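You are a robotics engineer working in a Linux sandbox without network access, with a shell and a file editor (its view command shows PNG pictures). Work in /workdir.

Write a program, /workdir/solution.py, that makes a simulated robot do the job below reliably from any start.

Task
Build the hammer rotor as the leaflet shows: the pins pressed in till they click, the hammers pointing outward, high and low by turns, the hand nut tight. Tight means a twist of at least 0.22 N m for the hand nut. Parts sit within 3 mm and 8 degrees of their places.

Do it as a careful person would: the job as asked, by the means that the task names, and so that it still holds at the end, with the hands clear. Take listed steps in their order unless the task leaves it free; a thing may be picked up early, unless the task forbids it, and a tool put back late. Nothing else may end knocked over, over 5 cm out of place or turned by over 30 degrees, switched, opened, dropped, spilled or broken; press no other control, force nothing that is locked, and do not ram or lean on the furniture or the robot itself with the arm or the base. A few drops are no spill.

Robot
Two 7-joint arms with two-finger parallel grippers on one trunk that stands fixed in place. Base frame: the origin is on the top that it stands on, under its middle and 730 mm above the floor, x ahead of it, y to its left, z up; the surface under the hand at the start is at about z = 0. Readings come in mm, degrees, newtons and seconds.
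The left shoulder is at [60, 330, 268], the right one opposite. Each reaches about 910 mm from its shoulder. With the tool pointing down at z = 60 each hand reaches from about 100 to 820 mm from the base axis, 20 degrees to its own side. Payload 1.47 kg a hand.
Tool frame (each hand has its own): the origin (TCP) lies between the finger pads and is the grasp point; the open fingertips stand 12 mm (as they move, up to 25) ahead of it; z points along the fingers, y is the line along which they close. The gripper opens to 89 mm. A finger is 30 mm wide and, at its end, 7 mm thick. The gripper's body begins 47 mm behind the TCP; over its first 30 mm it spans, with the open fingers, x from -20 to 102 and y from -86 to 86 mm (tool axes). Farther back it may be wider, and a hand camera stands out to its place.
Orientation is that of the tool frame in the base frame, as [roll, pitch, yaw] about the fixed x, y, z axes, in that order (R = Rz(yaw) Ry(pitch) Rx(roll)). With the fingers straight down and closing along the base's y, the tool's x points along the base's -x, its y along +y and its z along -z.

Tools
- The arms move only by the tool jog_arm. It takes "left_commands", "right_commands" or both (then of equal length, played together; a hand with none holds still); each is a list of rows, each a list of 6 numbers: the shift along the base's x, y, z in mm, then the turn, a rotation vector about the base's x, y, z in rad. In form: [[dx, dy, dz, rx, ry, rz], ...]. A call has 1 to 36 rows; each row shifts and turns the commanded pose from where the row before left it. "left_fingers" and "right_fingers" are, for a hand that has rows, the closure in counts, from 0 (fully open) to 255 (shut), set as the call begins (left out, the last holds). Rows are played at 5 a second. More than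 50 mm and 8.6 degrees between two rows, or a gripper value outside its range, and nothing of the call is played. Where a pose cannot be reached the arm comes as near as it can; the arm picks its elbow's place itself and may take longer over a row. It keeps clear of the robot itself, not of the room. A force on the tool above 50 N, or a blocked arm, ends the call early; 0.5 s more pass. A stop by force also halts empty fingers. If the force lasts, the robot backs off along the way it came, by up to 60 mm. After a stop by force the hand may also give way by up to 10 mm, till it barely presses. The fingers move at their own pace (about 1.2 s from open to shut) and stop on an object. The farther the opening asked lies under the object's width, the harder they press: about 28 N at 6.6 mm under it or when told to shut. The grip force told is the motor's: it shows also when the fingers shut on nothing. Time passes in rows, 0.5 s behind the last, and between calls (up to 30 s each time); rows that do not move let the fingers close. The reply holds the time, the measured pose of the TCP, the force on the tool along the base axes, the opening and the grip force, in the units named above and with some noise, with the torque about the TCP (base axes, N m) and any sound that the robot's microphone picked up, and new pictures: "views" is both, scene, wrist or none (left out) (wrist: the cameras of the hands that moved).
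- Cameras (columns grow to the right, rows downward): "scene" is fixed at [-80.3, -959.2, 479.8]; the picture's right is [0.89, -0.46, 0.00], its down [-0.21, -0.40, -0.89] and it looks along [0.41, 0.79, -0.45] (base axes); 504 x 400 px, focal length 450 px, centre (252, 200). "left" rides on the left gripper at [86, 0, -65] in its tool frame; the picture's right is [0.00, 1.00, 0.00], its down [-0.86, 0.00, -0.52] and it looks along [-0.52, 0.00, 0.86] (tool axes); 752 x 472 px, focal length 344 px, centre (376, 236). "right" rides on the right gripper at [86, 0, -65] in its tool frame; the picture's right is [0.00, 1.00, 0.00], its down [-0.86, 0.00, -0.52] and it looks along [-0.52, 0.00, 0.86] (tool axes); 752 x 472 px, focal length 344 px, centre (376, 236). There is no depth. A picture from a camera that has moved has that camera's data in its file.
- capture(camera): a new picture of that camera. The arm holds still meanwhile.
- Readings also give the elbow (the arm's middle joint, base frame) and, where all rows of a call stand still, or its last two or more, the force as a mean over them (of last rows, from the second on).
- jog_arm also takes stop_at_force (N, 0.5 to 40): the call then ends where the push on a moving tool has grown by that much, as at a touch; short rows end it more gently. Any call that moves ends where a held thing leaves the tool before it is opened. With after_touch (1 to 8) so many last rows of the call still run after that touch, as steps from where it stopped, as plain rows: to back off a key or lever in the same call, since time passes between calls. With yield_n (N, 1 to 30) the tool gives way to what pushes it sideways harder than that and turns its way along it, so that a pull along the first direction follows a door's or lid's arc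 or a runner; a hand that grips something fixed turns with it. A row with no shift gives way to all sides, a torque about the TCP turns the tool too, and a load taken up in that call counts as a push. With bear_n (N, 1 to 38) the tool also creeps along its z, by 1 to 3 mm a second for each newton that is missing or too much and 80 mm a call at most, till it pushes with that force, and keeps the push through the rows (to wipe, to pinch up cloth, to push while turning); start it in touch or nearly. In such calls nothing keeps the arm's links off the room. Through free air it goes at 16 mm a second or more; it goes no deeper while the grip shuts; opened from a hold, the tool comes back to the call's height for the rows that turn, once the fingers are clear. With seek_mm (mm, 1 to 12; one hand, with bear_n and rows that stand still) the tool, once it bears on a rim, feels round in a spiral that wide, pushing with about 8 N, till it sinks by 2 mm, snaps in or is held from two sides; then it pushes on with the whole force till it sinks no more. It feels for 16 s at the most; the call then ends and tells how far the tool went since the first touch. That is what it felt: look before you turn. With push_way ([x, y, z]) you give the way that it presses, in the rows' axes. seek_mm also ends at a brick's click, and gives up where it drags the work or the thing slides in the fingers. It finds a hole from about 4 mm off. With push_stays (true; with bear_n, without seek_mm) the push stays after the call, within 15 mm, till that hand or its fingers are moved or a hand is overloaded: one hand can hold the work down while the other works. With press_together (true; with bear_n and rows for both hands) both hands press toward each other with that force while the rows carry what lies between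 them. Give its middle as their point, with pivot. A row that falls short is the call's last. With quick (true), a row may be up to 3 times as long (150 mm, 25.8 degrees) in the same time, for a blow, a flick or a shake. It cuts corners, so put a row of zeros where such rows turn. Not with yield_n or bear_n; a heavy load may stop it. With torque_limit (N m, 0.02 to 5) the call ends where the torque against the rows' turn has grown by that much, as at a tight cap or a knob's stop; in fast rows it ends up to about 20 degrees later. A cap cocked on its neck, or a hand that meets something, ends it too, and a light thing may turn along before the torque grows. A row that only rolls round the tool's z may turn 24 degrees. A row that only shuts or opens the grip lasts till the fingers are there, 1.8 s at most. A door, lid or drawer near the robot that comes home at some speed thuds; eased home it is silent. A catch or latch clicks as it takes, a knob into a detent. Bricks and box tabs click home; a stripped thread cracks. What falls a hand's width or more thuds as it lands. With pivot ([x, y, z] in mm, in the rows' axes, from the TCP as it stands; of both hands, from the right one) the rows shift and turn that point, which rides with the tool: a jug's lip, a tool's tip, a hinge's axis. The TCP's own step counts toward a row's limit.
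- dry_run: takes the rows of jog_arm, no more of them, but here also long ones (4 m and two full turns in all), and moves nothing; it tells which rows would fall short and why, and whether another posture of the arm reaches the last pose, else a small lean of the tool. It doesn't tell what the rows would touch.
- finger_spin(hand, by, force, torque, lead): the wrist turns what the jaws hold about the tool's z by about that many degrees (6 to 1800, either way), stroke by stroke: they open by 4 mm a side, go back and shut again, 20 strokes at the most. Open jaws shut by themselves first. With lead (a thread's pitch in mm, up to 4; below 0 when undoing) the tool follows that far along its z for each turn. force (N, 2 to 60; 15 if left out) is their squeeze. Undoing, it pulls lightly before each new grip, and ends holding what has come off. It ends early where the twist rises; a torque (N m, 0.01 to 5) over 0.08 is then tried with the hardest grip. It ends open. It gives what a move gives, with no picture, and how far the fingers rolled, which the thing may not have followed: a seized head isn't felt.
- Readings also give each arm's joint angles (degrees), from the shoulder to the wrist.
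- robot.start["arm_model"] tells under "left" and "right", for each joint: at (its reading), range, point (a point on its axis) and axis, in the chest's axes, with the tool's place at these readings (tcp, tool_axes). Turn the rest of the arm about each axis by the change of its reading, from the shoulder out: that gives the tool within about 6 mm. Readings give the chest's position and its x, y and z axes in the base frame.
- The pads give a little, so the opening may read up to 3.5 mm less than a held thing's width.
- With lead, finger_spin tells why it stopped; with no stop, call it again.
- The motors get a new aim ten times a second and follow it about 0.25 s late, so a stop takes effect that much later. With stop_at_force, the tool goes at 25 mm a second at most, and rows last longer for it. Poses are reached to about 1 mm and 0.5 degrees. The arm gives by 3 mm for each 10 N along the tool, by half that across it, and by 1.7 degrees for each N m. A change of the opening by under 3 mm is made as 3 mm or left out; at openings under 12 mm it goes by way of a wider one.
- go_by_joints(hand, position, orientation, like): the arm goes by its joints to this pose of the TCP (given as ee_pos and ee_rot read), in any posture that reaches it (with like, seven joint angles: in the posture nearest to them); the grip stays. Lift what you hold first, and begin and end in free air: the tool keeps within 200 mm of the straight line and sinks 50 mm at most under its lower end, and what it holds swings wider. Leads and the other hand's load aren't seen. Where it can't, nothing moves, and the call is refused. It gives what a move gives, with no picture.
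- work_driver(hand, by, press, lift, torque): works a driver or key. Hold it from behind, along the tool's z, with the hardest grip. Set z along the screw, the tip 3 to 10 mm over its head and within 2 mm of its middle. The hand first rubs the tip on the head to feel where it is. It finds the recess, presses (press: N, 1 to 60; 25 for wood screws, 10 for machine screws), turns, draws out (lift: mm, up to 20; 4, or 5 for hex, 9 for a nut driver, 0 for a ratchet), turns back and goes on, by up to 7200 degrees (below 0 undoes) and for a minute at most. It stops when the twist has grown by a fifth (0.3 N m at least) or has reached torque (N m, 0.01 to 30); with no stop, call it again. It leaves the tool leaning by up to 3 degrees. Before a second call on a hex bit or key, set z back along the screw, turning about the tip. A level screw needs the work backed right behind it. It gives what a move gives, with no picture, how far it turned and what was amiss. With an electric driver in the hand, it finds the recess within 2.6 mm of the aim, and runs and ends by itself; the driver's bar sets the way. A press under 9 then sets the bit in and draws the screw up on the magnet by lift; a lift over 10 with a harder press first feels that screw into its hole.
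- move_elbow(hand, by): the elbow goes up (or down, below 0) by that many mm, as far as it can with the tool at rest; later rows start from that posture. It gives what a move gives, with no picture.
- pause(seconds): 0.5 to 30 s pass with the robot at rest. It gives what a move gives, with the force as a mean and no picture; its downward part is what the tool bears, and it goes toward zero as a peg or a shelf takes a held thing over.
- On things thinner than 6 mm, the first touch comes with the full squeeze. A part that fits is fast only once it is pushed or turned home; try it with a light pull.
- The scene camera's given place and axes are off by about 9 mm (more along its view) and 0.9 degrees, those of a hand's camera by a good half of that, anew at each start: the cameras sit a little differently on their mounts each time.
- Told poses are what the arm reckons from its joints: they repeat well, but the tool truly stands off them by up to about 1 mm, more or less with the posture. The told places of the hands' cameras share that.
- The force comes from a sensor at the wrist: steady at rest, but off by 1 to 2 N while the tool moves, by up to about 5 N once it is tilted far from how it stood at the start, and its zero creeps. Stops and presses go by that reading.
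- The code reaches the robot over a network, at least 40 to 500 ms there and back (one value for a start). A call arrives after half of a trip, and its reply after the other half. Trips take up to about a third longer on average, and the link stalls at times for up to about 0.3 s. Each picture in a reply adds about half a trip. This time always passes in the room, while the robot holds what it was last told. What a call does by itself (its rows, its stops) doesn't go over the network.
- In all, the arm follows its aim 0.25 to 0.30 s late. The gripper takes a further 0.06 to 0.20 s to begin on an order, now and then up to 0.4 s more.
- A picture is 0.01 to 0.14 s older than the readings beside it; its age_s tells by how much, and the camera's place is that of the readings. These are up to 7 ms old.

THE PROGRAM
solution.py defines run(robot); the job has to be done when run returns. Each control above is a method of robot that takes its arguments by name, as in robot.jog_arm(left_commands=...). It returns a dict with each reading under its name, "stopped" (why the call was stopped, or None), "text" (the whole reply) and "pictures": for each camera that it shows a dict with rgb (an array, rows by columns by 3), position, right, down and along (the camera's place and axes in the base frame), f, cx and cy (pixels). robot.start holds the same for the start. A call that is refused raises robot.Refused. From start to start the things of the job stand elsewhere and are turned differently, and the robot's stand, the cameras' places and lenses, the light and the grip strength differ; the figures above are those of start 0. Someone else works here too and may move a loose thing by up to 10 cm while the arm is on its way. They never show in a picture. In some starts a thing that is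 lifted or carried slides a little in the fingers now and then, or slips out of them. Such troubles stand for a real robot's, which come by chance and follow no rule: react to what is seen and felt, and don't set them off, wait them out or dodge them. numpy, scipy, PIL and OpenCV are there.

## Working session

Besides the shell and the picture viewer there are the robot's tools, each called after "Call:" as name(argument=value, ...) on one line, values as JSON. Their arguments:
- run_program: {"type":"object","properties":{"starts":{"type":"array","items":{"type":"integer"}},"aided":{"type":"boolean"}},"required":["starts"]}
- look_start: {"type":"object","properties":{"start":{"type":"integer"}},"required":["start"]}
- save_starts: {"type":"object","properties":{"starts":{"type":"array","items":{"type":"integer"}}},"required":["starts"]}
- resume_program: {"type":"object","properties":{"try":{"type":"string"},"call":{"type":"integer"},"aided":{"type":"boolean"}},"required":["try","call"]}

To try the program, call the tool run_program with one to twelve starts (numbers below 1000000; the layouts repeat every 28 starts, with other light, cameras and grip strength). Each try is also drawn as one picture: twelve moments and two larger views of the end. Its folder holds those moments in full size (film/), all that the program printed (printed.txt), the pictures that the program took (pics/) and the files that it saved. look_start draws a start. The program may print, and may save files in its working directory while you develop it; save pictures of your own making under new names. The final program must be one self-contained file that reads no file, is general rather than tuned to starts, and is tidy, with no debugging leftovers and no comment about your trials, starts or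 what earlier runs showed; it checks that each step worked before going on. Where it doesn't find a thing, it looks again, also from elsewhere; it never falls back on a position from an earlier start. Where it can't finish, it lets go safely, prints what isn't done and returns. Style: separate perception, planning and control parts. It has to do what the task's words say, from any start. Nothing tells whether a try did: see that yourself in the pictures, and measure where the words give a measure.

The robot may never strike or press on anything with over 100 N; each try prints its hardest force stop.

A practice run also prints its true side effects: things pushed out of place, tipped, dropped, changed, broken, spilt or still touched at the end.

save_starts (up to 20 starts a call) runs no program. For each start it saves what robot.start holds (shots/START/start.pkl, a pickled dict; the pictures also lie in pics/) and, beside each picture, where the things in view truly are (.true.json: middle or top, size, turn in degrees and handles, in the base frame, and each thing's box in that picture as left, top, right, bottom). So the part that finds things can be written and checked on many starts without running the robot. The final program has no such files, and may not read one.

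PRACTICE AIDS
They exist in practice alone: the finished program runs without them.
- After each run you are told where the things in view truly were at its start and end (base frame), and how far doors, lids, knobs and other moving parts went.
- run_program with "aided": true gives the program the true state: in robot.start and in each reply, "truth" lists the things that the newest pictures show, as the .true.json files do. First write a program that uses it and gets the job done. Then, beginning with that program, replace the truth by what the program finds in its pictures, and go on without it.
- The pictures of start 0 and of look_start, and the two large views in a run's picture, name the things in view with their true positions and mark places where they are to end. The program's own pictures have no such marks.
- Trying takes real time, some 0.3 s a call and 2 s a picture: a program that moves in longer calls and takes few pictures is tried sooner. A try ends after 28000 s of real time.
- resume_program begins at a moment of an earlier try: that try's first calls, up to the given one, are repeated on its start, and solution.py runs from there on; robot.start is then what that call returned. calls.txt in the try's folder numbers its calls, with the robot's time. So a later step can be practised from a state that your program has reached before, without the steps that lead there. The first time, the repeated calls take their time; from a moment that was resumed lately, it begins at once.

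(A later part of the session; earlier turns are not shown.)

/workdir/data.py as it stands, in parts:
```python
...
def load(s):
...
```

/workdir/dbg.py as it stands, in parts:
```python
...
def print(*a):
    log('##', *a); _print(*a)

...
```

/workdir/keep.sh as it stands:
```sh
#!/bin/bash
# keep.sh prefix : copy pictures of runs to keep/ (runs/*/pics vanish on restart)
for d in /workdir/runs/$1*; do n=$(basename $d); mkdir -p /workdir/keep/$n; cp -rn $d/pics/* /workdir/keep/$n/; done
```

Call:
run_program(starts=[384,385,386,387,388,389,390,391,392,393,394,395])

```text
start 384: the program ran to its end; ended at 973 s after 485 calls; force stops 0; side effects: none; picture: runs/059_start384/film.png
truly, at the start (base frame, mm): rotor hub middle [360.0, -93.0, 53.0], turned -102.0 degrees; short spacer middle [228.0, 313.0, 13.0], turned 105.0 degrees; mill hammer middle [233.0, -301.0, 19.0], turned 5.0 degrees; long spacer middle [545.0, 92.0, 10.0], turned -96.0 degrees; long spacer middle [381.0, 163.0, 23.0], turned 83.0 degrees; mill hammer middle [238.0, -356.0, 19.0], turned 2.0 degrees; short spacer middle [96.0, 180.0, 5.0], turned -155.0 degrees; short spacer middle [224.0, 235.0, 13.0], turned 124.0 degrees; mill hammer middle [243.0, -412.0, 19.0], turned 4.0 degrees; long spacer middle [507.0, 247.0, 23.0], turned -179.0 degrees; long spacer middle [382.0, 259.0, 23.0], turned -79.0 degrees; mill hammer middle [248.0, -468.0, 19.0], turned 7.0 degrees; short spacer middle [173.0, 75.0, 5.0], turned -128.0 degrees; rotor disc middle [414.0, -276.0, 20.0], turned -64.0 degrees; rotor washer middle [357.0, -444.0, 17.0], turned -85.0 degrees; hammer pin middle [450.0, 284.0, 43.0], turned -90.0 degrees
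truly, at the end (base frame, mm): rotor hub middle [360.0, -93.0, 53.0], turned -102.0 degrees; mill hammer middle [302.0, -80.0, 32.0], turned 166.0 degrees; long spacer middle [401.0, -102.0, 51.0], turned -82.0 degrees; long spacer middle [369.0, -52.0, 33.0], turned 175.0 degrees; mill hammer middle [418.0, -105.0, 32.0], turned -11.0 degrees; short spacer middle [351.0, -134.0, 61.0], turned 119.0 degrees; short spacer middle [400.0, -102.0, 23.0], turned 59.0 degrees; mill hammer middle [372.0, -34.0, 52.0], turned 79.0 degrees; long spacer middle [319.0, -84.0, 51.0], turned 6.0 degrees; long spacer middle [351.0, -134.0, 33.0], turned -159.0 degrees; mill hammer middle [347.0, -152.0, 52.0], turned 78.0 degrees; short spacer middle [319.0, -84.0, 23.0], turned 123.0 degrees; rotor disc middle [360.0, -93.0, 79.0], turned -12.0 degrees; rotor washer middle [360.0, -94.0, 93.0], turned -24.0 degrees; hammer pin middle [401.0, -102.0, 42.0], turned -112.0 degrees; hammer pin middle [351.0, -134.0, 41.0], turned -164.0 degrees
The hand nut withstood 0.32 N m.
The rotor is built.

start 385: the program ran to its end; ended at 1232 s after 623 calls; force stops 0; side effects: none; picture: runs/059_start385/film.png
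truly, at the start (base frame, mm): rotor hub middle [438.0, 174.0, 53.0], turned 99.0 degrees; short spacer middle [234.0, 446.0, 13.0], turned -106.0 degrees; mill hammer middle [279.0, -85.0, 19.0], turned 4.0 degrees; long spacer middle [396.0, 334.0, 23.0], turned -60.0 degrees; long spacer middle [329.0, 343.0, 23.0], turned -61.0 degrees; mill hammer middle [283.0, -141.0, 19.0], turned 1.0 degrees; short spacer middle [219.0, 380.0, 13.0], turned -11.0 degrees; short spacer middle [233.0, 341.0, 13.0], turned 126.0 degrees; mill hammer middle [287.0, -197.0, 19.0], turned 2.0 degrees; long spacer middle [495.0, 377.0, 23.0], turned 124.0 degrees; long spacer middle [315.0, 561.0, 23.0], turned -8.0 degrees; mill hammer middle [291.0, -253.0, 19.0], turned 6.0 degrees; short spacer middle [272.0, 520.0, 13.0], turned 54.0 degrees; rotor disc middle [454.0, -27.0, 19.0], turned -132.0 degrees; rotor washer middle [400.0, -231.0, 17.0], turned -86.0 degrees; hammer pin middle [450.0, 534.0, 43.0], turned -90.0 degrees
truly, at the end (base frame, mm): rotor hub middle [438.0, 174.0, 53.0], turned 98.0 degrees; mill hammer middle [430.0, 234.0, 32.0], turned -84.0 degrees; long spacer middle [479.0, 180.0, 33.0], turned -71.0 degrees; long spacer middle [396.0, 169.0, 33.0], turned 146.0 degrees; mill hammer middle [447.0, 116.0, 32.0], turned -81.0 degrees; mill hammer middle [498.0, 183.0, 52.0], turned 9.0 degrees; long spacer middle [432.0, 216.0, 51.0], turned -165.0 degrees; long spacer middle [444.0, 133.0, 52.0], turned -110.0 degrees; mill hammer middle [378.0, 166.0, 52.0], turned 7.0 degrees; rotor disc middle [438.0, 175.0, 79.0], turned -82.0 degrees; rotor washer middle [438.0, 175.0, 93.0], turned -63.0 degrees; hammer pin middle [396.0, 168.0, 41.0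], turned 106.0 degrees; hammer pin middle [432.0, 216.0, 42.0], turned -24.0 degrees; hammer pin middle [479.0, 181.0, 41.0], turned -117.0 degrees; hand nut middle [438.0, 174.0, 103.0], turned -154.0 degrees; sample jar middle [82.0, -810.0, 165.0], turned 179.0 degrees
hammer 2: the hammer did not come up in the fingers
hand nut: the fingers closed to 0 mm instead of 40 mm
The hand nut withstood 0.33 N m.
The rotor is built.

start 386: the program ran to its end; ended at 1104 s after 560 calls; force stops 0; side effects: none; picture: runs/059_start386/film.png
truly, at the start (base frame, mm): rotor hub middle [452.0, -28.0, 53.0], turned -120.0 degrees; short spacer middle [245.0, 343.0, 13.0], turned 117.0 degrees; mill hammer middle [232.0, -293.0, 19.0], turned 3.0 degrees; long spacer middle [308.0, 398.0, 10.0], turned 6.0 degrees; long spacer middle [414.0, 152.0, 23.0], turned -72.0 degrees; mill hammer middle [235.0, -349.0, 19.0], turned 0.0 degrees; short spacer middle [203.0, 153.0, 10.0], turned 81.0 degrees; short spacer middle [277.0, 284.0, 13.0], turned -130.0 degrees; mill hammer middle [238.0, -405.0, 19.0], turned 1.0 degrees; long spacer middle [408.0, 346.0, 23.0], turned -145.0 degrees; long spacer middle [365.0, 265.0, 23.0], turned 131.0 degrees; mill hammer middle [240.0, -461.0, 19.0], turned 5.0 degrees; short spacer middle [190.0, 219.0, 5.0], turned 25.0 degrees; rotor disc middle [381.0, -238.0, 19.0], turned 58.0 degrees; rotor washer middle [350.0, -441.0, 17.0], turned -87.0 degrees; hammer pin middle [450.0, 334.0, 43.0], turned -90.0 degrees
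truly, at the end (base frame, mm): rotor hub middle [452.0, -28.0, 53.0], turned -120.0 degrees; mill hammer middle [422.0, -80.0, 52.0], turned 60.0 degrees; long spacer middle [488.0, -49.0, 51.0], turned -163.0 degrees; long spacer middle [474.0, 9.0, 33.0], turned -45.0 degrees; mill hammer middle [401.0, 4.0, 32.0], turned 146.0 degrees; short spacer middle [431.0, -64.0, 61.0], turned -83.0 degrees; short spacer middle [416.0, -6.0, 23.0], turned -164.0 degrees; mill hammer middle [483.0, 24.0, 52.0], turned 59.0 degrees; long spacer middle [416.0, -6.0, 51.0], turned 46.0 degrees; long spacer middle [431.0, -64.0, 33.0], turned 46.0 degrees; mill hammer middle [503.0, -58.0, 32.0], turned 149.0 degrees; short spacer middle [488.0, -49.0, 23.0], turned -14.0 degrees; rotor disc middle [452.0, -27.0, 79.0], turned 59.0 degrees; rotor washer middle [452.0, -28.0, 93.0], turned -26.0 degrees; hammer pin middle [488.0, -49.0, 41.0], turned -117.0 degrees; hammer pin middle [431.0, -64.0, 41.0], turned 177.0 degrees
hammer 2: the right arm did not arrive: stopped in row 8 (right hand): the held thing left the tool; the commanded pose is now the measured one
The hand nut withstood 0.34 N m.
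The rotor is built.

start 387: the program ran to its end; ended at 1441 s after 719 calls; force stops 0; side effects: none; picture: runs/059_start387/film.png
truly, at the start (base frame, mm): rotor hub middle [392.0, -87.0, 53.0], turned -131.0 degrees; short spacer middle [236.0, 273.0, 13.0], turned 95.0 degrees; mill hammer middle [233.0, -418.0, 19.0], turned 16.0 degrees; long spacer middle [316.0, 222.0, 23.0], turned 135.0 degrees; long spacer middle [320.0, 178.0, 23.0], turned -175.0 degrees; mill hammer middle [248.0, -471.0, 19.0], turned 13.0 degrees; short spacer middle [267.0, 34.0, 10.0], turned -10.0 degrees; short spacer middle [253.0, 208.0, 13.0], turned -7.0 degrees; mill hammer middle [264.0, -525.0, 19.0], turned 15.0 degrees; long spacer middle [395.0, 224.0, 23.0], turned 78.0 degrees; long spacer middle [468.0, 108.0, 23.0], turned -14.0 degrees; mill hammer middle [280.0, -579.0, 19.0], turned 18.0 degrees; short spacer middle [219.0, 110.0, 13.0], turned -121.0 degrees; rotor disc middle [397.0, -324.0, 19.0], turned -47.0 degrees; rotor washer middle [382.0, -534.0, 17.0], turned -74.0 degrees; hammer pin middle [454.0, 227.0, 43.0], turned -98.0 degrees
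truly, at the end (base frame, mm): rotor hub middle [392.0, -87.0, 53.0], turned -133.0 degrees; short spacer middle [421.0, -57.0, 61.0], turned 79.0 degrees; mill hammer middle [348.0, -47.0, 32.0], turned 138.0 degrees; long spacer middle [423.0, -116.0, 51.0], turned 107.0 degrees; long spacer middle [364.0, -118.0, 33.0], turned 135.0 degrees; mill hammer middle [436.0, -128.0, 32.0], turned -43.0 degrees; short spacer middle [363.0, -118.0, 61.0], turned 127.0 degrees; short spacer middle [422.0, -116.0, 23.0], turned -101.0 degrees; mill hammer middle [434.0, -44.0, 52.0], turned 47.0 degrees; long spacer middle [362.0, -58.0, 51.0], turned -87.0 degrees; mill hammer middle [351.0, -132.0, 52.0], turned 48.0 degrees; short spacer middle [362.0, -59.0, 23.0], turned -129.0 degrees; rotor disc middle [393.0, -88.0, 79.0], turned -44.0 degrees; rotor washer middle [392.0, -88.0, 93.0], turned -10.0 degrees; hammer pin middle [363.0, -118.0, 41.0], turned 171.0 degrees; hammer pin middle [423.0, -116.0, 41.0], turned 138.0 degrees
pin 2: the left arm did not arrive: stopped in row 15 (left hand): the held thing left the tool; the commanded pose is now the measured one
lower spacer 4: the fingers closed to 0 mm instead of 20 mm
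hammer 4: the hammer did not come up in the fingers
The hand nut withstood 0.41 N m.
The rotor is built.

start 388: the program ran to its end; ended at 1148 s after 594 calls; force stops 0; side effects: none; picture: runs/059_start388/film.png
truly, at the start (base frame, mm): rotor hub middle [355.0, -109.0, 53.0], turned -63.0 degrees; mill hammer middle [255.0, -376.0, 19.0], turned 0.0 degrees; long spacer middle [434.0, -1.0, 10.0], turned -177.0 degrees; long spacer middle [542.0, 264.0, 10.0], turned -82.0 degrees; mill hammer middle [256.0, -432.0, 19.0], turned -3.0 degrees; short spacer middle [174.0, 28.0, 5.0], turned -123.0 degrees; short spacer middle [284.0, 172.0, 13.0], turned -7.0 degrees; mill hammer middle [256.0, -488.0, 19.0], turned -1.0 degrees; long spacer middle [322.0, 192.0, 23.0], turned 80.0 degrees; long spacer middle [532.0, 43.0, 10.0], turned 84.0 degrees; mill hammer middle [256.0, -544.0, 19.0], turned 2.0 degrees; short spacer middle [278.0, 87.0, 13.0], turned -173.0 degrees; rotor disc middle [400.0, -414.0, 20.0], turned -90.0 degrees; rotor washer middle [366.0, -529.0, 17.0], turned -90.0 degrees; hammer pin middle [450.0, 234.0, 43.0], turned -90.0 degrees; hammer pin middle [450.0, 178.0, 43.0], turned -90.0 degrees
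truly, at the end (base frame, mm): rotor hub middle [355.0, -109.0, 53.0], turned -64.0 degrees; mill hammer middle [330.0, -55.0, 32.0], turned 115.0 degrees; long spacer middle [318.0, -127.0, 33.0], turned 167.0 degrees; long spacer middle [374.0, -146.0, 51.0], turned 18.0 degrees; mill hammer middle [383.0, -162.0, 32.0], turned 119.0 degrees; short spacer middle [393.0, -89.0, 61.0], turned -12.0 degrees; short spacer middle [374.0, -146.0, 23.0], turned -46.0 degrees; mill hammer middle [410.0, -82.0, 52.0], turned 26.0 degrees; long spacer middle [337.0, -71.0, 51.0], turned 39.0 degrees; mill hammer middle [301.0, -134.0, 52.0], turned 23.0 degrees; short spacer middle [337.0, -72.0, 23.0], turned -127.0 degrees; rotor disc middle [356.0, -109.0, 79.0], turned -63.0 degrees; rotor washer middle [356.0, -109.0, 93.0], turned -14.0 degrees; hammer pin middle [374.0, -146.0, 41.0], turned -134.0 degrees; hammer pin middle [337.0, -71.0, 41.0], turned 0.0 degrees; hammer pin middle [393.0, -90.0, 41.0], turned -101.0 degrees
lower spacer 4: the fingers closed to 0 mm instead of 20 mm
The hand nut withstood 0.51 N m.
The rotor is built.

start 389: the program ran to its end; ended at 2045 s after 991 calls; force stops 0; side effects: none; picture: runs/059_start389/film.png
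truly, at the start (base frame, mm): rotor hub middle [482.0, 26.0, 53.0], turned 177.0 degrees; short spacer middle [189.0, -283.0, 5.0], turned -112.0 degrees; mill hammer middle [690.0, -110.0, 19.0], turned 90.0 degrees; long spacer middle [311.0, -1.0, 23.0], turned 35.0 degrees; long spacer middle [180.0, 153.0, 23.0], turned 151.0 degrees; mill hammer middle [746.0, -110.0, 19.0], turned 87.0 degrees; short spacer middle [252.0, -102.0, 13.0], turned 52.0 degrees; short spacer middle [296.0, -103.0, 13.0], turned 179.0 degrees; mill hammer middle [802.0, -110.0, 19.0], turned 89.0 degrees; long spacer middle [111.0, 24.0, 23.0], turned -133.0 degrees; long spacer middle [114.0, 188.0, 10.0], turned -175.0 degrees; mill hammer middle [858.0, -109.0, 19.0], turned 92.0 degrees; rotor disc middle [679.0, 5.0, 20.0], turned 5.0 degrees; rotor washer middle [843.0, 1.0, 17.0], turned 0.0 degrees; hammer pin middle [130.0, 101.0, 43.0], turned 5.0 degrees; hammer pin middle [185.0, 106.0, 43.0], turned 5.0 degrees
truly, at the end (base frame, mm): rotor hub middle [482.0, 26.0, 53.0], turned 177.0 degrees; mill hammer middle [423.0, 30.0, 32.0], turned -4.0 degrees; long spacer middle [485.0, 68.0, 33.0], turned 160.0 degrees; long spacer middle [480.0, -16.0, 33.0], turned 12.0 degrees; mill hammer middle [542.0, 23.0, 32.0], turned 178.0 degrees; short spacer middle [524.0, 23.0, 23.0], turned 93.0 degrees; short spacer middle [441.0, 28.0, 23.0], turned 33.0 degrees; mill hammer middle [486.0, 86.0, 52.0], turned -92.0 degrees; long spacer middle [440.0, 28.0, 51.0], turned 7.0 degrees; long spacer middle [525.0, 24.0, 51.0], turned 165.0 degrees; mill hammer middle [480.0, -35.0, 52.0], turned 88.0 degrees; short spacer middle [480.0, -16.0, 61.0], turned 56.0 degrees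; rotor disc middle [483.0, 26.0, 79.0], turned -3.0 degrees; rotor washer middle [483.0, 26.0, 93.0], turned 7.0 degrees; hammer pin middle [440.0, 28.0, 41.0], turned -90.0 degrees; hammer pin middle [524.0, 23.0, 41.0], turned -44.0 degrees
pin 2: the right arm did not arrive: stopped in row 12 (right hand): the held thing left the tool; the commanded pose is now the measured one
hammer 2: the right arm did not arrive: stopped in row 4 (right hand): the held thing left the tool; the commanded pose is now the measured one
hammer 2: the left arm did not arrive: stopped in row 9 (left hand): the arm was blocked (forearm on something outside); the commanded pose is now the measured one
hammer 3: the hammer did not come up in the fingers
hammer 3: the right arm did not arrive: stopped in row 4 (right hand): the held thing left the tool; the commanded pose is now the measured one
upper spacer 4: it is not to be seen on its seat
The hand nut withstood 0.34 N m.
The rotor is built.

start 390: the program ran to its end; ended at 1401 s after 635 calls; force stops 0; side effects: none; picture: runs/059_start390/film.png
truly, at the start (base frame, mm): rotor hub middle [399.0, -85.0, 53.0], turned -169.0 degrees; mill hammer middle [283.0, -373.0, 19.0], turned -1.0 degrees; long spacer middle [361.0, 277.0, 10.0], turned 173.0 degrees; long spacer middle [323.0, 228.0, 23.0], turned 26.0 degrees; mill hammer middle [282.0, -429.0, 19.0], turned -4.0 degrees; short spacer middle [226.0, 228.0, 13.0], turned -11.0 degrees; short spacer middle [181.0, 63.0, 5.0], turned 60.0 degrees; mill hammer middle [281.0, -485.0, 19.0], turned -3.0 degrees; long spacer middle [430.0, 96.0, 23.0], turned -46.0 degrees; long spacer middle [513.0, 250.0, 23.0], turned -10.0 degrees; mill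 hammer middle [279.0, -541.0, 19.0], turned 1.0 degrees; short spacer middle [281.0, 120.0, 13.0], turned 174.0 degrees; rotor disc middle [455.0, -388.0, 20.0], turned 147.0 degrees; rotor washer middle [390.0, -529.0, 17.0], turned -91.0 degrees; hammer pin middle [456.0, 220.0, 43.0], turned -87.0 degrees; hammer pin middle [459.0, 164.0, 43.0], turned -87.0 degrees
truly, at the end (base frame, mm): rotor hub middle [400.0, -85.0, 53.0], turned -170.0 degrees; short spacer middle [442.0, -78.0, 61.0], turned 145.0 degrees; mill hammer middle [388.0, -27.0, 32.0], turned -77.0 degrees; long spacer middle [408.0, -126.0, 51.0], turned 103.0 degrees; long spacer middle [359.0, -93.0, 33.0], turned -102.0 degrees; mill hammer middle [411.0, -144.0, 32.0], turned -79.0 degrees; short spacer middle [359.0, -93.0, 61.0], turned 81.0 degrees; short spacer middle [408.0, -126.0, 23.0], turned 58.0 degrees; mill hammer middle [460.0, -75.0, 52.0], turned 7.0 degrees; long spacer middle [442.0, -78.0, 33.0], turned -56.0 degrees; long spacer middle [393.0, -43.0, 51.0], turned 66.0 degrees; mill hammer middle [341.0, -95.0, 52.0], turned 9.0 degrees; short spacer middle [393.0, -44.0, 23.0], turned -62.0 degrees; rotor disc middle [401.0, -85.0, 79.0], turned -170.0 degrees; rotor washer middle [400.0, -85.0, 93.0], turned -28.0 degrees; hammer pin middle [408.0, -126.0, 41.0], turned -133.0 degrees
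hammer 3: the right arm did not arrive: stopped in row 5 (right hand): the held thing left the tool; the commanded pose is now the measured one
hammer 3: the hammer did not come up in the fingers
The hand nut withstood 0.35 N m.
The rotor is built.

start 391: the program ran to its end; ended at 907 s after 444 calls; force stops 0; side effects: none; picture: runs/059_start391/film.png
truly, at the start (base frame, mm): rotor hub middle [385.0, -144.0, 53.0], turned -49.0 degrees; short spacer middle [71.0, 141.0, 5.0], turned -3.0 degrees; mill hammer middle [285.0, -321.0, 19.0], turned 0.0 degrees; long spacer middle [353.0, 315.0, 23.0], turned -49.0 degrees; long spacer middle [340.0, 260.0, 23.0], turned 103.0 degrees; mill hammer middle [285.0, -377.0, 19.0], turned -3.0 degrees; short spacer middle [190.0, 108.0, 5.0], turned -129.0 degrees; short spacer middle [205.0, 266.0, 5.0], turned -106.0 degrees; mill hammer middle [285.0, -433.0, 19.0], turned -2.0 degrees; long spacer middle [421.0, 176.0, 23.0], turned 103.0 degrees; long spacer middle [385.0, 271.0, 23.0], turned -50.0 degrees; mill hammer middle [284.0, -489.0, 19.0], turned 2.0 degrees; short spacer middle [206.0, 322.0, 5.0], turned -147.0 degrees; rotor disc middle [430.0, -361.0, 20.0], turned -90.0 degrees; rotor washer middle [394.0, -476.0, 17.0], turned -90.0 degrees; hammer pin middle [462.0, 288.0, 43.0], turned -90.0 degrees
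truly, at the end (base frame, mm): rotor hub middle [385.0, -143.0, 53.0], turned -49.0 degrees; short spacer middle [413.0, -174.0, 23.0], turned -101.0 degrees; mill hammer middle [347.0, -98.0, 32.0], turned -50.0 degrees; long spacer middle [413.0, -175.0, 51.0], turned -101.0 degrees; long spacer middle [354.0, -171.0, 33.0], turned 0.0 degrees; mill hammer middle [425.0, -188.0, 32.0], turned -50.0 degrees; mill hammer middle [430.0, -103.0, 52.0], turned 43.0 degrees; long spacer middle [417.0, -116.0, 33.0], turned 140.0 degrees; long spacer middle [358.0, -111.0, 51.0], turned 120.0 degrees; mill hammer middle [341.0, -184.0, 52.0], turned 43.0 degrees; short spacer middle [354.0, -171.0, 61.0], turned 106.0 degrees; rotor disc middle [386.0, -143.0, 79.0], turned -139.0 degrees; rotor washer middle [386.0, -143.0, 93.0], turned -75.0 degrees; hammer pin middle [413.0, -175.0, 41.0], turned -129.0 degrees; hammer pin middle [354.0, -171.0, 41.0], turned 160.0 degrees; hammer pin middle [417.0, -116.0, 41.0], turned -108.0 degrees
The hand nut withstood 0.35 N m.
The rotor is built.

start 392: the program ran to its end; ended at 1109 s after 550 calls; force stops 0; side effects: none; picture: runs/059_start392/film.png
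truly, at the start (base frame, mm): rotor hub middle [386.0, -169.0, 53.0], turned -69.0 degrees; short spacer middle [290.0, 71.0, 13.0], turned -104.0 degrees; mill hammer middle [291.0, -388.0, 19.0], turned -3.0 degrees; long spacer middle [491.0, 158.0, 23.0], turned -106.0 degrees; long spacer middle [326.0, 252.0, 23.0], turned -116.0 degrees; mill hammer middle [289.0, -444.0, 19.0], turned -6.0 degrees; short spacer middle [110.0, 45.0, 5.0], turned 103.0 degrees; short spacer middle [248.0, 52.0, 13.0], turned -14.0 degrees; mill hammer middle [286.0, -500.0, 19.0], turned -5.0 degrees; long spacer middle [512.0, 58.0, 23.0], turned 108.0 degrees; long spacer middle [410.0, 260.0, 23.0], turned -112.0 degrees; mill hammer middle [283.0, -556.0, 19.0], turned -1.0 degrees; short spacer middle [227.0, 206.0, 13.0], turned 123.0 degrees; rotor disc middle [441.0, -402.0, 20.0], turned -110.0 degrees; rotor washer middle [393.0, -548.0, 17.0], turned -93.0 degrees; hammer pin middle [456.0, 238.0, 43.0], turned -92.0 degrees
truly, at the end (base frame, mm): rotor hub middle [386.0, -169.0, 53.0], turned -72.0 degrees; mill hammer middle [366.0, -112.0, 32.0], turned -69.0 degrees; long spacer middle [347.0, -182.0, 33.0], turned 114.0 degrees; long spacer middle [373.0, -129.0, 51.0], turned -65.0 degrees; mill hammer middle [405.0, -225.0, 32.0], turned -72.0 degrees; short spacer middle [426.0, -155.0, 61.0], turned 53.0 degrees; mill hammer middle [443.0, -149.0, 52.0], turned 19.0 degrees; long spacer middle [426.0, -155.0, 33.0], turned 75.0 degrees; long spacer middle [400.0, -209.0, 52.0], turned -161.0 degrees; mill hammer middle [329.0, -188.0, 52.0], turned 17.0 degrees; short spacer middle [347.0, -182.0, 61.0], turned -138.0 degrees; rotor disc middle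 [387.0, -169.0, 79.0], turned -71.0 degrees; rotor washer middle [386.0, -169.0, 93.0], turned -26.0 degrees; hammer pin middle [400.0, -209.0, 41.0], turned -133.0 degrees; hammer pin middle [346.0, -182.0, 41.0], turned 142.0 degrees; hammer pin middle [373.0, -129.0, 41.0], turned -49.0 degrees
upper spacer 1: the fingers closed to 0 mm instead of 20 mm
The hand nut withstood 0.35 N m.
The rotor is built.

start 393: the program ran to its end; ended at 1210 s after 616 calls; force stops 0; side effects: none; picture: runs/059_start393/film.png
truly, at the start (base frame, mm): rotor hub middle [364.0, -111.0, 53.0], turned 111.0 degrees; short spacer middle [288.0, 176.0, 13.0], turned -45.0 degrees; mill hammer middle [239.0, -272.0, 19.0], turned 3.0 degrees; long spacer middle [394.0, 297.0, 23.0], turned 137.0 degrees; long spacer middle [416.0, 141.0, 23.0], turned 174.0 degrees; mill hammer middle [242.0, -328.0, 19.0], turned 0.0 degrees; short spacer middle [292.0, 376.0, 10.0], turned -146.0 degrees; short spacer middle [184.0, 151.0, 5.0], turned 163.0 degrees; mill hammer middle [244.0, -384.0, 19.0], turned 1.0 degrees; long spacer middle [488.0, 190.0, 23.0], turned -143.0 degrees; long spacer middle [508.0, 245.0, 23.0], turned 145.0 degrees; mill hammer middle [247.0, -440.0, 19.0], turned 4.0 degrees; short spacer middle [203.0, 338.0, 10.0], turned -86.0 degrees; rotor disc middle [366.0, -269.0, 20.0], turned 111.0 degrees; rotor washer middle [356.0, -421.0, 17.0], turned -87.0 degrees; hammer pin middle [450.0, 334.0, 43.0], turned -90.0 degrees
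truly, at the end (base frame, mm): rotor hub middle [288.0, -125.0, 53.0], turned 97.0 degrees; short spacer middle [294.0, -166.0, 23.0], turned -87.0 degrees; mill hammer middle [281.0, -65.0, 32.0], turned 97.0 degrees; long spacer middle [294.0, -167.0, 51.0], turned 76.0 degrees; long spacer middle [330.0, -120.0, 33.0], turned 156.0 degrees; mill hammer middle [297.0, -184.0, 32.0], turned -80.0 degrees; short spacer middle [330.0, -120.0, 61.0], turned 138.0 degrees; short spacer middle [283.0, -83.0, 23.0], turned 163.0 degrees; mill hammer middle [348.0, -117.0, 52.0], turned 7.0 degrees; long spacer middle [247.0, -130.0, 33.0], turned 64.0 degrees; long spacer middle [283.0, -83.0, 51.0], turned -142.0 degrees; mill hammer middle [228.0, -132.0, 52.0], turned 7.0 degrees; short spacer middle [246.0, -130.0, 61.0], turned -93.0 degrees; rotor disc middle [288.0, -125.0, 79.0], turned 97.0 degrees; rotor washer middle [288.0, -125.0, 93.0], turned -38.0 degrees; hammer pin middle [294.0, -167.0, 41.0], turned -155.0 degrees
pin 2: the left arm did not arrive: stopped in row 11 (left hand): the held thing left the tool; the commanded pose is now the measured one
The hand nut withstood 0.35 N m.
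The rotor is built.

start 394: the program ran to its end; ended at 1318 s after 579 calls; force stops 0; side effects: none; picture: runs/059_start394/film.png
truly, at the start (base frame, mm): rotor hub middle [406.0, -124.0, 53.0], turned 84.0 degrees; mill hammer middle [274.0, -333.0, 19.0], turned 4.0 degrees; long spacer middle [388.0, 284.0, 23.0], turned -176.0 degrees; long spacer middle [543.0, 289.0, 10.0], turned 90.0 degrees; mill hammer middle [278.0, -388.0, 19.0], turned 1.0 degrees; short spacer middle [237.0, 280.0, 13.0], turned -170.0 degrees; short spacer middle [217.0, 153.0, 13.0], turned -117.0 degrees; mill hammer middle [282.0, -444.0, 19.0], turned 2.0 degrees; long spacer middle [365.0, 338.0, 10.0], turned 12.0 degrees; long spacer middle [489.0, 218.0, 23.0], turned -27.0 degrees; mill hammer middle [286.0, -500.0, 19.0], turned 6.0 degrees; short spacer middle [296.0, 301.0, 13.0], turned -160.0 degrees; rotor disc middle [394.0, -293.0, 20.0], turned 135.0 degrees; rotor washer middle [394.0, -479.0, 17.0], turned -86.0 degrees; hammer pin middle [450.0, 284.0, 43.0], turned -90.0 degrees; hammer pin middle [450.0, 228.0, 43.0], turned -90.0 degrees
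truly, at the end (base frame, mm): rotor hub middle [406.0, -124.0, 53.0], turned 84.0 degrees; short spacer middle [402.0, -166.0, 61.0], turned -26.0 degrees; mill hammer middle [347.0, -118.0, 32.0], turned -6.0 degrees; long spacer middle [402.0, -166.0, 33.0], turned 116.0 degrees; long spacer middle [364.0, -120.0, 51.0], turned 32.0 degrees; mill hammer middle [466.0, -131.0, 32.0], turned 174.0 degrees; short spacer middle [448.0, -129.0, 23.0], turned 121.0 degrees; short spacer middle [365.0, -120.0, 23.0], turned -30.0 degrees; mill hammer middle [414.0, -65.0, 52.0], turned 83.0 degrees; long spacer middle [448.0, -129.0, 51.0], turned 53.0 degrees; long spacer middle [411.0, -83.0, 33.0], turned 53.0 degrees; mill hammer middle [401.0, -184.0, 52.0], turned 85.0 degrees; short spacer middle [411.0, -83.0, 61.0], turned -86.0 degrees; rotor disc middle [407.0, -125.0, 79.0], turned 173.0 degrees; rotor washer middle [406.0, -125.0, 93.0], turned -32.0 degrees; hammer pin middle [448.0, -129.0, 41.0], turned -98.0 degrees
upper spacer 2: the long spacer is not where it was
The hand nut withstood 0.32 N m.
The rotor is built.

start 395: the program ran to its end; ended at 1150 s after 579 calls; force stops 0; side effects: none; picture: runs/059_start395/film.png
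truly, at the start (base frame, mm): rotor hub middle [359.0, -87.0, 53.0], turned 43.0 degrees; short spacer middle [284.0, 201.0, 13.0], turned 23.0 degrees; mill hammer middle [223.0, -273.0, 19.0], turned 4.0 degrees; long spacer middle [531.0, 168.0, 10.0], turned -96.0 degrees; long spacer middle [416.0, 168.0, 23.0], turned -40.0 degrees; mill hammer middle [227.0, -329.0, 19.0], turned 2.0 degrees; short spacer middle [237.0, 194.0, 13.0], turned -171.0 degrees; short spacer middle [209.0, 324.0, 10.0], turned 59.0 degrees; mill hammer middle [231.0, -385.0, 19.0], turned 3.0 degrees; long spacer middle [514.0, 343.0, 23.0], turned -16.0 degrees; long spacer middle [533.0, 273.0, 10.0], turned -98.0 degrees; mill hammer middle [236.0, -440.0, 19.0], turned 6.0 degrees; short spacer middle [250.0, 136.0, 13.0], turned -122.0 degrees; rotor disc middle [345.0, -314.0, 20.0], turned -169.0 degrees; rotor washer middle [344.0, -418.0, 17.0], turned -86.0 degrees; hammer pin middle [450.0, 334.0, 43.0], turned -90.0 degrees
truly, at the end (base frame, mm): rotor hub middle [359.0, -87.0, 53.0], turned 42.0 degrees; short spacer middle [388.0, -118.0, 23.0], turned -8.0 degrees; mill hammer middle [319.0, -43.0, 32.0], turned 132.0 degrees; long spacer middle [331.0, -56.0, 51.0], turned 27.0 degrees; mill hammer middle [400.0, -132.0, 32.0], turned -48.0 degrees; short spacer middle [391.0, -59.0, 61.0], turned -94.0 degrees; short spacer middle [328.0, -116.0, 61.0], turned -101.0 degrees; mill hammer middle [405.0, -47.0, 52.0], turned 41.0 degrees; long spacer middle [329.0, -115.0, 33.0], turned -138.0 degrees; long spacer middle [388.0, -118.0, 51.0], turned -69.0 degrees; mill hammer middle [316.0, -128.0, 52.0], turned -136.0 degrees; short spacer middle [331.0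, -56.0, 23.0], turned -135.0 degrees; rotor disc middle [359.0, -87.0, 79.0], turned -138.0 degrees; rotor washer middle [359.0, -87.0, 93.0], turned -53.0 degrees; hammer pin middle [388.0, -118.0, 41.0], turned -154.0 degrees; hammer pin middle [328.0, -115.0, 41.0], turned 159.0 degrees
upper spacer 4: the left arm did not arrive: stopped in row 11 (left hand): the held thing left the tool; the commanded pose is now the measured one
The hand nut withstood 0.33 N m.
The rotor is built.
```

```bash
cd /workdir
./keep.sh 059_start389; ./keep.sh 059_start393; cat fin.py; cat endviews.py; ls runs/059_start389 runs/059_start389/film; ls runs/059_start389/pics | wc -l
```

```text
from dev import *
import json,os
cam=lambda j: Pose(np.array(j['position'],float),Rotation.from_matrix(np.array([j['right'],j['down'],j['along']],float).T).as_matrix())
class Final:
    """Views of a final-build run (needs shots/START/start.pkl), with the mounts calibrated offline."""
    def __init__(s,run):
        s.run=run; st=pickle.load(open(f'shots/{run.split("start")[1]}/start.pkl','rb')); s.start=st
        s.inv={h:cam(st['pictures'][h]).inverse()@Pose(np.array(st[h+'_ee_pos']),Rotation.from_euler('xyz',st[h+'_ee_rot'],degrees=True).as_matrix()) for h in('left','right')}
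        s.M={h:Mount() for h in s.inv}
        s.files={int(os.path.basename(f).split('_')[0]):f for f in glob.glob(f'keep/{run}/*.png') if '/000_' not in f}; s.ns=sorted(s.files)
        V=[s.view(n) for n in s.ns[:27]]; s.hub=find_hub(V[:16])
        for h in s.M: s.hub=calibrate([v for v in V[16:26] if v.side==h],s.hub) or s.hub
    def view(s,n,opening=0):
        f=s.files[n]; j=json.load(open(f[:-3]+'json')); h=f.split('_')[-1][:-4]
        j['rgb']=np.array(Image.open(f).convert('RGB')); v=View(j,s.M[h],cam(j)@s.inv[h],opening); v.rgb=j['rgb']; v.side=h; return v
import sys, json, glob, numpy as np
from PIL import Image, ImageDraw
hubs={360:(356,-109),361:(483,26),362:(400,-85),363:(386,-142),364:(386,-169),365:(364,-111),366:(406,-124),367:(433,-140),368:(436,-86),369:(336,-294),370:(396,207),371:(340,-48)}
W=Image.new('RGB',(4*380,3*380))
for i,(s,h) in enumerate(hubs.items()):
    js=sorted(glob.glob(f'runs/049_start{s}/pics/*.json'),key=lambda f:int(f.split('/')[-1].split('_')[0]))
    for j in reversed(js):
        if 'scene' in j: continue
        c=json.load(open(j)); d=np.array([*h,60.])-c['position']
        z=d@c['along']; u=c['cx']+c['f']*(d@c['right'])/z; v=c['cy']+c['f']*(d@c['down'])/z
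        if z>50 and 80<u<670 and 60<v<410: break
    r=c['f']*105/z
    m=Image.open(j[:-5]+'.png').convert('RGB').crop((int(u-r),int(v-r),int(u+r),int(v+r))).rotate(180).resize((380,380),Image.LANCZOS)
    ImageDraw.Draw(m).text((4,4),f'{s} {j.split("/")[-1]} of {js[-1].split("/")[-1]}',fill=(255,255,0))
    W.paste(m,((i%4)*380,(i//4)*380))
W.save('v/end049.png')
runs/059_start389:
calls.txt
film
film.png
pics
printed.txt
solution.py

runs/059_start389/film:
00_0s.png
01_50s.png
02_116s.png
03_203s.png
04_320s.png
05_509s.png
06_700s.png
07_915s.png
08_1130s.png
09_1411s.png
10_1738s.png
11_2045s.png
454
```

View /workdir/runs/059_start389/film.png

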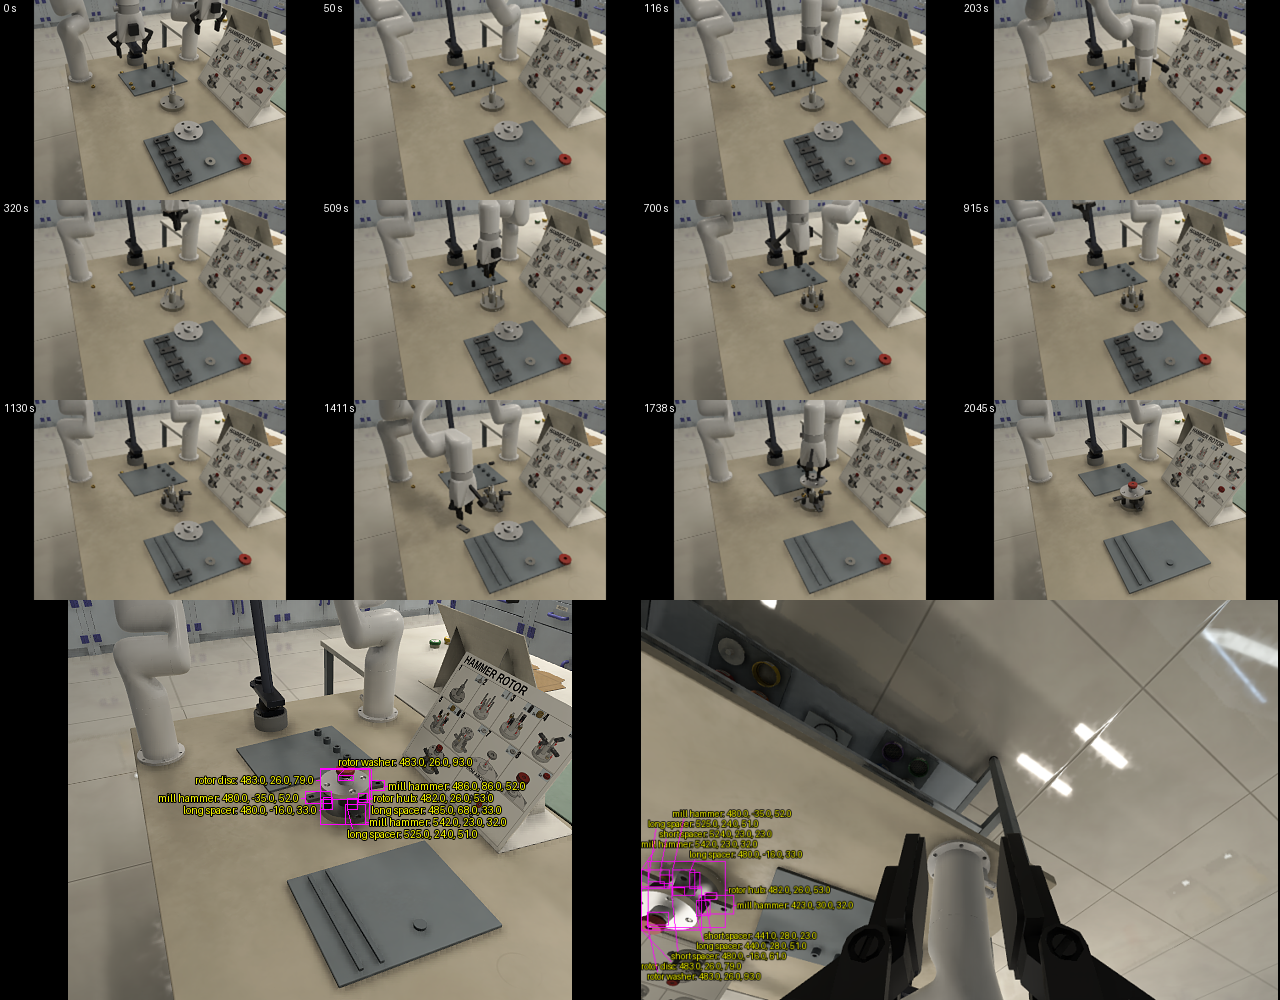

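```bash
cd /workdir; grep -n "class Kinematics" -A92 src/*.py | cut -d- -f3- | cut -c1-150; grep -n "LEAFLET" src/*.py
```

```text
src/30_planning.py:112:class Kinematics:
    """Model of one arm, for postures with the elbow up."""

    def __init__(self, model, chest):
        self.zero, self.limits = np.radians(model["at"]), np.array(model["range"], float)
        self.points, self.axes = chest.out(model["point"]), np.array([unit(chest.R @ axis) for axis in model["axis"]])
        self.tool = chest @ Pose(np.array(model["tcp"]), np.array(model["tool_axes"]).T)
        self.shoulder = self.points[0]

    def chain(self, angles):
        """The tool's pose and each joint's place and axis at joint angles in rad."""
        link, points, axes = upright(0, 0, 0), [], []
        for point, axis, angle in zip(self.points, self.axes, angles - self.zero):
            points.append(link.out(point))
            axes.append(link.R @ axis)
            R = turn(axis * angle)
            link = link @ Pose(point - R @ point, R)
        return link @ self.tool, np.array(points), np.array(axes)

    def elbow(self, tool):
        return self.chain(np.radians(self.solve(tool)[0]))[1][3]

    def bearing(self, point):
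        return heading(point - self.shoulder)

    def radius(self, point):
        return length((point - self.shoulder)[:2])

    def solve(self, tool):
        """Joint angles for a tool pose, and whether they reach it."""
        side, bearing = np.sign(self.axes[0, 2]), self.bearing(tool.out([0, 0, -240]))
        angles = np.radians([side * bearing, -5, 0, 120, 0, 65, side * wrap(bearing - tool.yaw)])
        for _ in range(25):
            pose, points, axes = self.chain(angles)
            miss = np.concatenate([(tool.p - pose.p) / 300, cv2.Rodrigues(tool.R @ pose.R.T)[0].ravel()])
            if np.abs(miss).max() < 2e-3:
                break
            slopes = np.vstack([np.cross(axes, pose.p - points).T / 300, axes.T]) * [1, 1, 0, 1, 1, 1, 1]
            step = slopes.T @ np.linalg.solve(slopes @ slopes.T + 1e-3 * np.eye(6), miss)
            angles += step * min(1.0, 0.5 / np.abs(step).max())
        angles = np.degrees(angles)
        angles[6] = wrap(angles[6])
        return angles, np.abs(miss).max() < 2e-3

    def posture(self, tool, fixtures=()):
        """Joint angles for a tool pose, or None if they come near a limit or the forearm near a fixture."""
        angles, reached = self.solve(tool)
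        margins = np.array([10, 5, 0, 2, 10, 10, 14])
        if (not reached or angles[3] < 33 or abs(angles[4]) > 100 or angles[5] < 12
                or np.any(angles < self.limits[:, 0] + margins) or np.any(angles > self.limits[:, 1] - margins)):
            return None
        points = self.chain(np.radians(angles))[1]
        links = np.vstack([np.linspace(points[3], points[4], 8), tool.out([[0, 0, -250], [0, 0, -200]])])
        clear = [links[:, 2].min()] + [thing.distance(links).min() for thing in fixtures if thing.shape is LEAFLET]
        return angles if min(clear) > 85 else None

    def roll_between(self, start, goal):
        """Swing of the tool's axis, and the roll about it that keeps the last joint off its ends."""
        lean = swing(start.R[:, 2], goal.R[:, 2])
        roll = heading(((turn(lean) @ start.R).T @ goal.R)[:, 0])
        change = self.solve(goal)[0] - self.solve(start)[0]
        wanted = np.sign(self.axes[6] @ self.tool.R[:, 2]) * (change[6] - change[0])
        return lean, wanted + wrap(roll - wanted)


def line(start, goal, step=40.0):
    """Poses on the straight way from start to goal, one for each row."""
    twist = twist_between(start, goal)
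    count = max(1, math.ceil(length(twist[:3]) / step), math.ceil(length(twist[3:]) / 0.1))
    return [start.twisted(twist * k / count) for k in range(1, count + 1)]


def sweep(kinematics, start, goal, round_shoulder):
    """Poses from start to goal, straight or on an arc round the shoulder, rolling the way the wrist allows."""
    lean, roll = kinematics.roll_between(start, goal)
    ends = np.array([[kinematics.radius(pose.p), kinematics.bearing(pose.p), pose.p[2]] for pose in (start, goal)])
    way = length(goal.p - start.p) + round_shoulder * 0.3 * ends[:, 0].max() * math.radians(np.ptp(ends[:, 1]))
    count = max(1, math.ceil(way / 42), math.ceil(math.hypot(roll, math.degrees(length(lean))) / 8.2))
    poses = []
    for share in np.arange(1, count + 1) / count:
        radius, bearing, z = ends[0] + share * (ends[1] - ends[0])
        place = (np.append((kinematics.shoulder + radius * level(bearing))[:2], z) if round_shoulder
                 else start.p + share * (goal.p - start.p))
        poses.append(Pose(place, turn(lean * share) @ start.R @ about_z(roll * share)))
    return poses


def drawn_back(tool, by=HOVER):
    return tool @ upright(0, 0, -by)


def hand_shape(opening, load=None):
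    gripper = gripper_shape(round(opening))
src/15_shapes.py:44:LEAFLET_WIDTH, LEAFLET_SLOPE = 414.0, 61.0
src/15_shapes.py:45:SHEET = Shape("sheet", [Block((0, -LEAFLET_WIDTH / 2, -1), (308, LEAFLET_WIDTH / 2, 0))])
src/15_shapes.py:46:LEAFLET = Shape("leaflet", [Block((0, -LEAFLET_WIDTH / 2, -180), (310, LEAFLET_WIDTH / 2, 0))])
src/25_find.py:188:                    and not any(thing.hides([point], eye)[0] for thing in blockers if thing.shape is LEAFLET)):
src/25_find.py:237:    w = LEAFLET_WIDTH / 2
src/25_find.py:241:    faces = [best_slide(survey.views, SHEET, [Pose(foot.p, foot.R @ about_z(yaw) @ about_y(-LEAFLET_SLOPE))
src/25_find.py:245:    return [Thing(LEAFLET, fit.pose) for fit in sorted(fits, key=lambda fit: (0.1 - fit.quality) * fit.points)[:1]]
src/30_planning.py:165:        clear = [links[:, 2].min()] + [thing.distance(links).min() for thing in fixtures if thing.shape is LEAFLET]
```

```bash
cd /workdir; grep -v "dry_run$" runs/059_start389/calls.txt | grep -v "jog_arm$" | head -40; python3 - <<'E'
import glob,json,os
fs=sorted(glob.glob('runs/059_start389/pics/*.json'),key=lambda f:int(os.path.basename(f).split('_')[0]))
print(json.load(open(fs[50])).keys())
T={int(l.split()[0]):l.split()[1] for l in open('runs/059_start389/calls.txt')}
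out=[]
for f in fs:
    j=json.load(open(f)); n=int(os.path.basename(f).split('_')[0])
    if 75<n<150: out.append(f"{os.path.basename(f)[:5]}:{','.join(str(round(x)) for x in j['position'])}")
print(' '.join(out))
E
```

```text
2 5.6 s go_by_joints
4 10.9 s go_by_joints
29 43.3 s move_elbow
56 87.3 s move_elbow
74 122.5 s move_elbow
135 263.0 s move_elbow
159 295.5 s move_elbow
246 487.9 s go_by_joints
253 503.2 s move_elbow
353 707.0 s move_elbow
377 739.5 s move_elbow
381 744.7 s move_elbow
405 789.2 s move_elbow
409 795.9 s move_elbow
416 808.5 s move_elbow
421 821.2 s move_elbow
457 878.2 s move_elbow
495 954.1 s go_by_joints
571 1126.9 s move_elbow
598 1162.1 s move_elbow
668 1305.8 s move_elbow
672 1311.2 s move_elbow
678 1321.5 s go_by_joints
688 1336.3 s move_elbow
694 1345.5 s move_elbow
718 1406.1 s move_elbow
813 1637.6 s go_by_joints
dict_keys(['position', 'right', 'down', 'along', 'f', 'cx', 'cy', 'age_s'])
079_l:423,-72,236 082_l:593,25,237 086_l:425,122,237 094_r:395,177,342 098_r:659,26,342 102_r:369,26,235 105_r:539,124,235 109_r:540,-73,235 113_r:329,196,210 120_r:518,147,254 129_r:519,149,198 132_r:280,189,210 141_r:245,103,280 145_r:502,150,279 148_r:413,-97,280
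```

```bash
cd /workdir; python3 - <<'E'
import glob,json,os
fs=sorted(glob.glob('runs/059_start389/pics/*.json'),key=lambda f:int(os.path.basename(f).split('_')[0]))
T={int(l.split()[0]):l.split()[1] for l in open('runs/059_start389/calls.txt')}
out=[];k=0
for f in fs:
    j=json.load(open(f)); n=int(os.path.basename(f).split('_')[0])
    if n==0: continue
    if 420<n<720: out.append(f"{os.path.basename(f)[:5]}:{','.join(str(round(x)) for x in j['position'])}")
print(' '.join(out), fs[-1])
E
sed -n '425,540p' runs/059_start389/calls.txt | sed 's/ s jog_arm/j/; s/ s dry_run/d/; s/ /:/' | tr '\n' ' '
```

```text
427_l:330,591,440 431_l:500,520,441 434_l:330,331,440 437_l:501,260,440 440_l:640,190,440 443_l:575,135,440 446_l:490,60,440 449_l:290,90,441 456_l:273,233,279 460_l:361,181,213 463_l:171,511,280 468_l:336,-28,309 473_l:602,-74,309 476_l:511,179,309 479_l:330,590,440 482_l:501,519,440 485_l:330,330,440 488_l:500,259,440 491_l:640,190,440 494_l:575,135,440 497_l:490,60,440 500_l:290,90,440 506_r:330,-590,440 510_r:500,-520,440 513_r:330,-329,440 516_r:500,-259,440 519_r:641,-190,440 522_r:576,-136,440 525_r:491,-61,440 528_r:291,-90,440 532_r:679,-16,176 538_r:518,24,213 544_r:519,24,205 549_r:747,-53,193 556_r:472,26,231 562_r:490,24,220 565_r:677,-108,143 577_r:626,-81,161 580_r:635,-83,162 586_r:483,-9,213 592_r:483,-8,205 596_r:712,-116,109 604_r:652,-33,212 608_r:753,-311,213 611_r:692,-260,212 615_r:336,78,307 618_r:603,126,307 621_r:512,-128,307 624_r:332,-590,440 628_r:502,-519,440 632_r:331,-329,440 635_r:502,-259,440 638_r:641,-190,440 641_r:576,-135,441 644_r:490,-60,441 647_r:291,-88,440 652_l:330,590,440 656_l:500,519,440 659_l:330,330,440 662_l:500,260,440 665_l:640,191,440 668_l:574,135,440 671_l:490,61,441 674_l:290,90,440 680_r:713,-105,108 691_r:648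,-83,162 699_r:461,-36,280 702_r:719,-81,281 705_r:551,-280,280 709_r:338,81,310 712_r:602,127,309 715_r:511,-127,309 718_r:330,-588,440 runs/059_start389/pics/1054_left.json
425:826.8d 426:830.7j 427:831.7j 428:838.4d 429:842.4j 430:843.3j 431:843.7d 432:845.6j 433:846.6j 434:846.9d 435:849.3j 436:850.3j 437:850.6d 438:852.6j 439:853.5j 440:853.9d 441:856.6j 442:857.5j 443:857.9d 444:859.9j 445:860.9j 446:861.3d 447:864.7j 448:865.6j 449:866.0d 450:867.9j 451:868.9j 452:869.3d 453:872.8j 454:873.0d 455:875.6j 456:876.6j 457:878.2 s move_elbow 458:878.4d 459:880.5j 460:881.5j 461:881.8d 462:884.2j 463:885.2j 464:885.5d 465:887.6j 466:888.6j 467:888.9d 468:891.6j 469:892.6j 470:892.9d 471:894.9j 472:895.8j 473:896.2d 474:899.6j 475:900.5j 476:900.9d 477:902.8j 478:903.8j 479:915.1d 480:918.9j 481:919.8j 482:924.3j 483:925.9j 484:927.4j 485:927.7d 486:931.7j 487:932.6j 488:935.5j 489:940.4j 490:942.6j 491:943.8j 492:945.7j 493:946.7j 494:950.8j 495:954.1 s go_by_joints 496:954.7d 497:960.3j 498:961.2j 499:965.8j 500:967.3j 501:969.0j 502:969.3d 503:972.8j 504:973.8j 505:976.6j 506:981.6j 507:983.8j 508:985.2j 509:987.2j 510:988.1j 511:990.1d 512:993.0j 513:994.0j 514:998.5j 515:1000.6j 516:1002.1j 517:1002.5d 518:1006.6j 519:1009.5j 520:1012.3j 521:1013.7j 522:1014.0d 523:1017.8j 524:1018.8j 525:1019.2d 526:1021.0j 527:1021.9j 528:1026.4j 529:1028.0j 530:1029.5j 531:1029.9d 532:1034.8j 533:1035.8j 534:1038.6j 535:1042.0j 536:1044.3j 537:1045.5j 538:1047.4j 539:1048.3j 540:1050.1d 
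```

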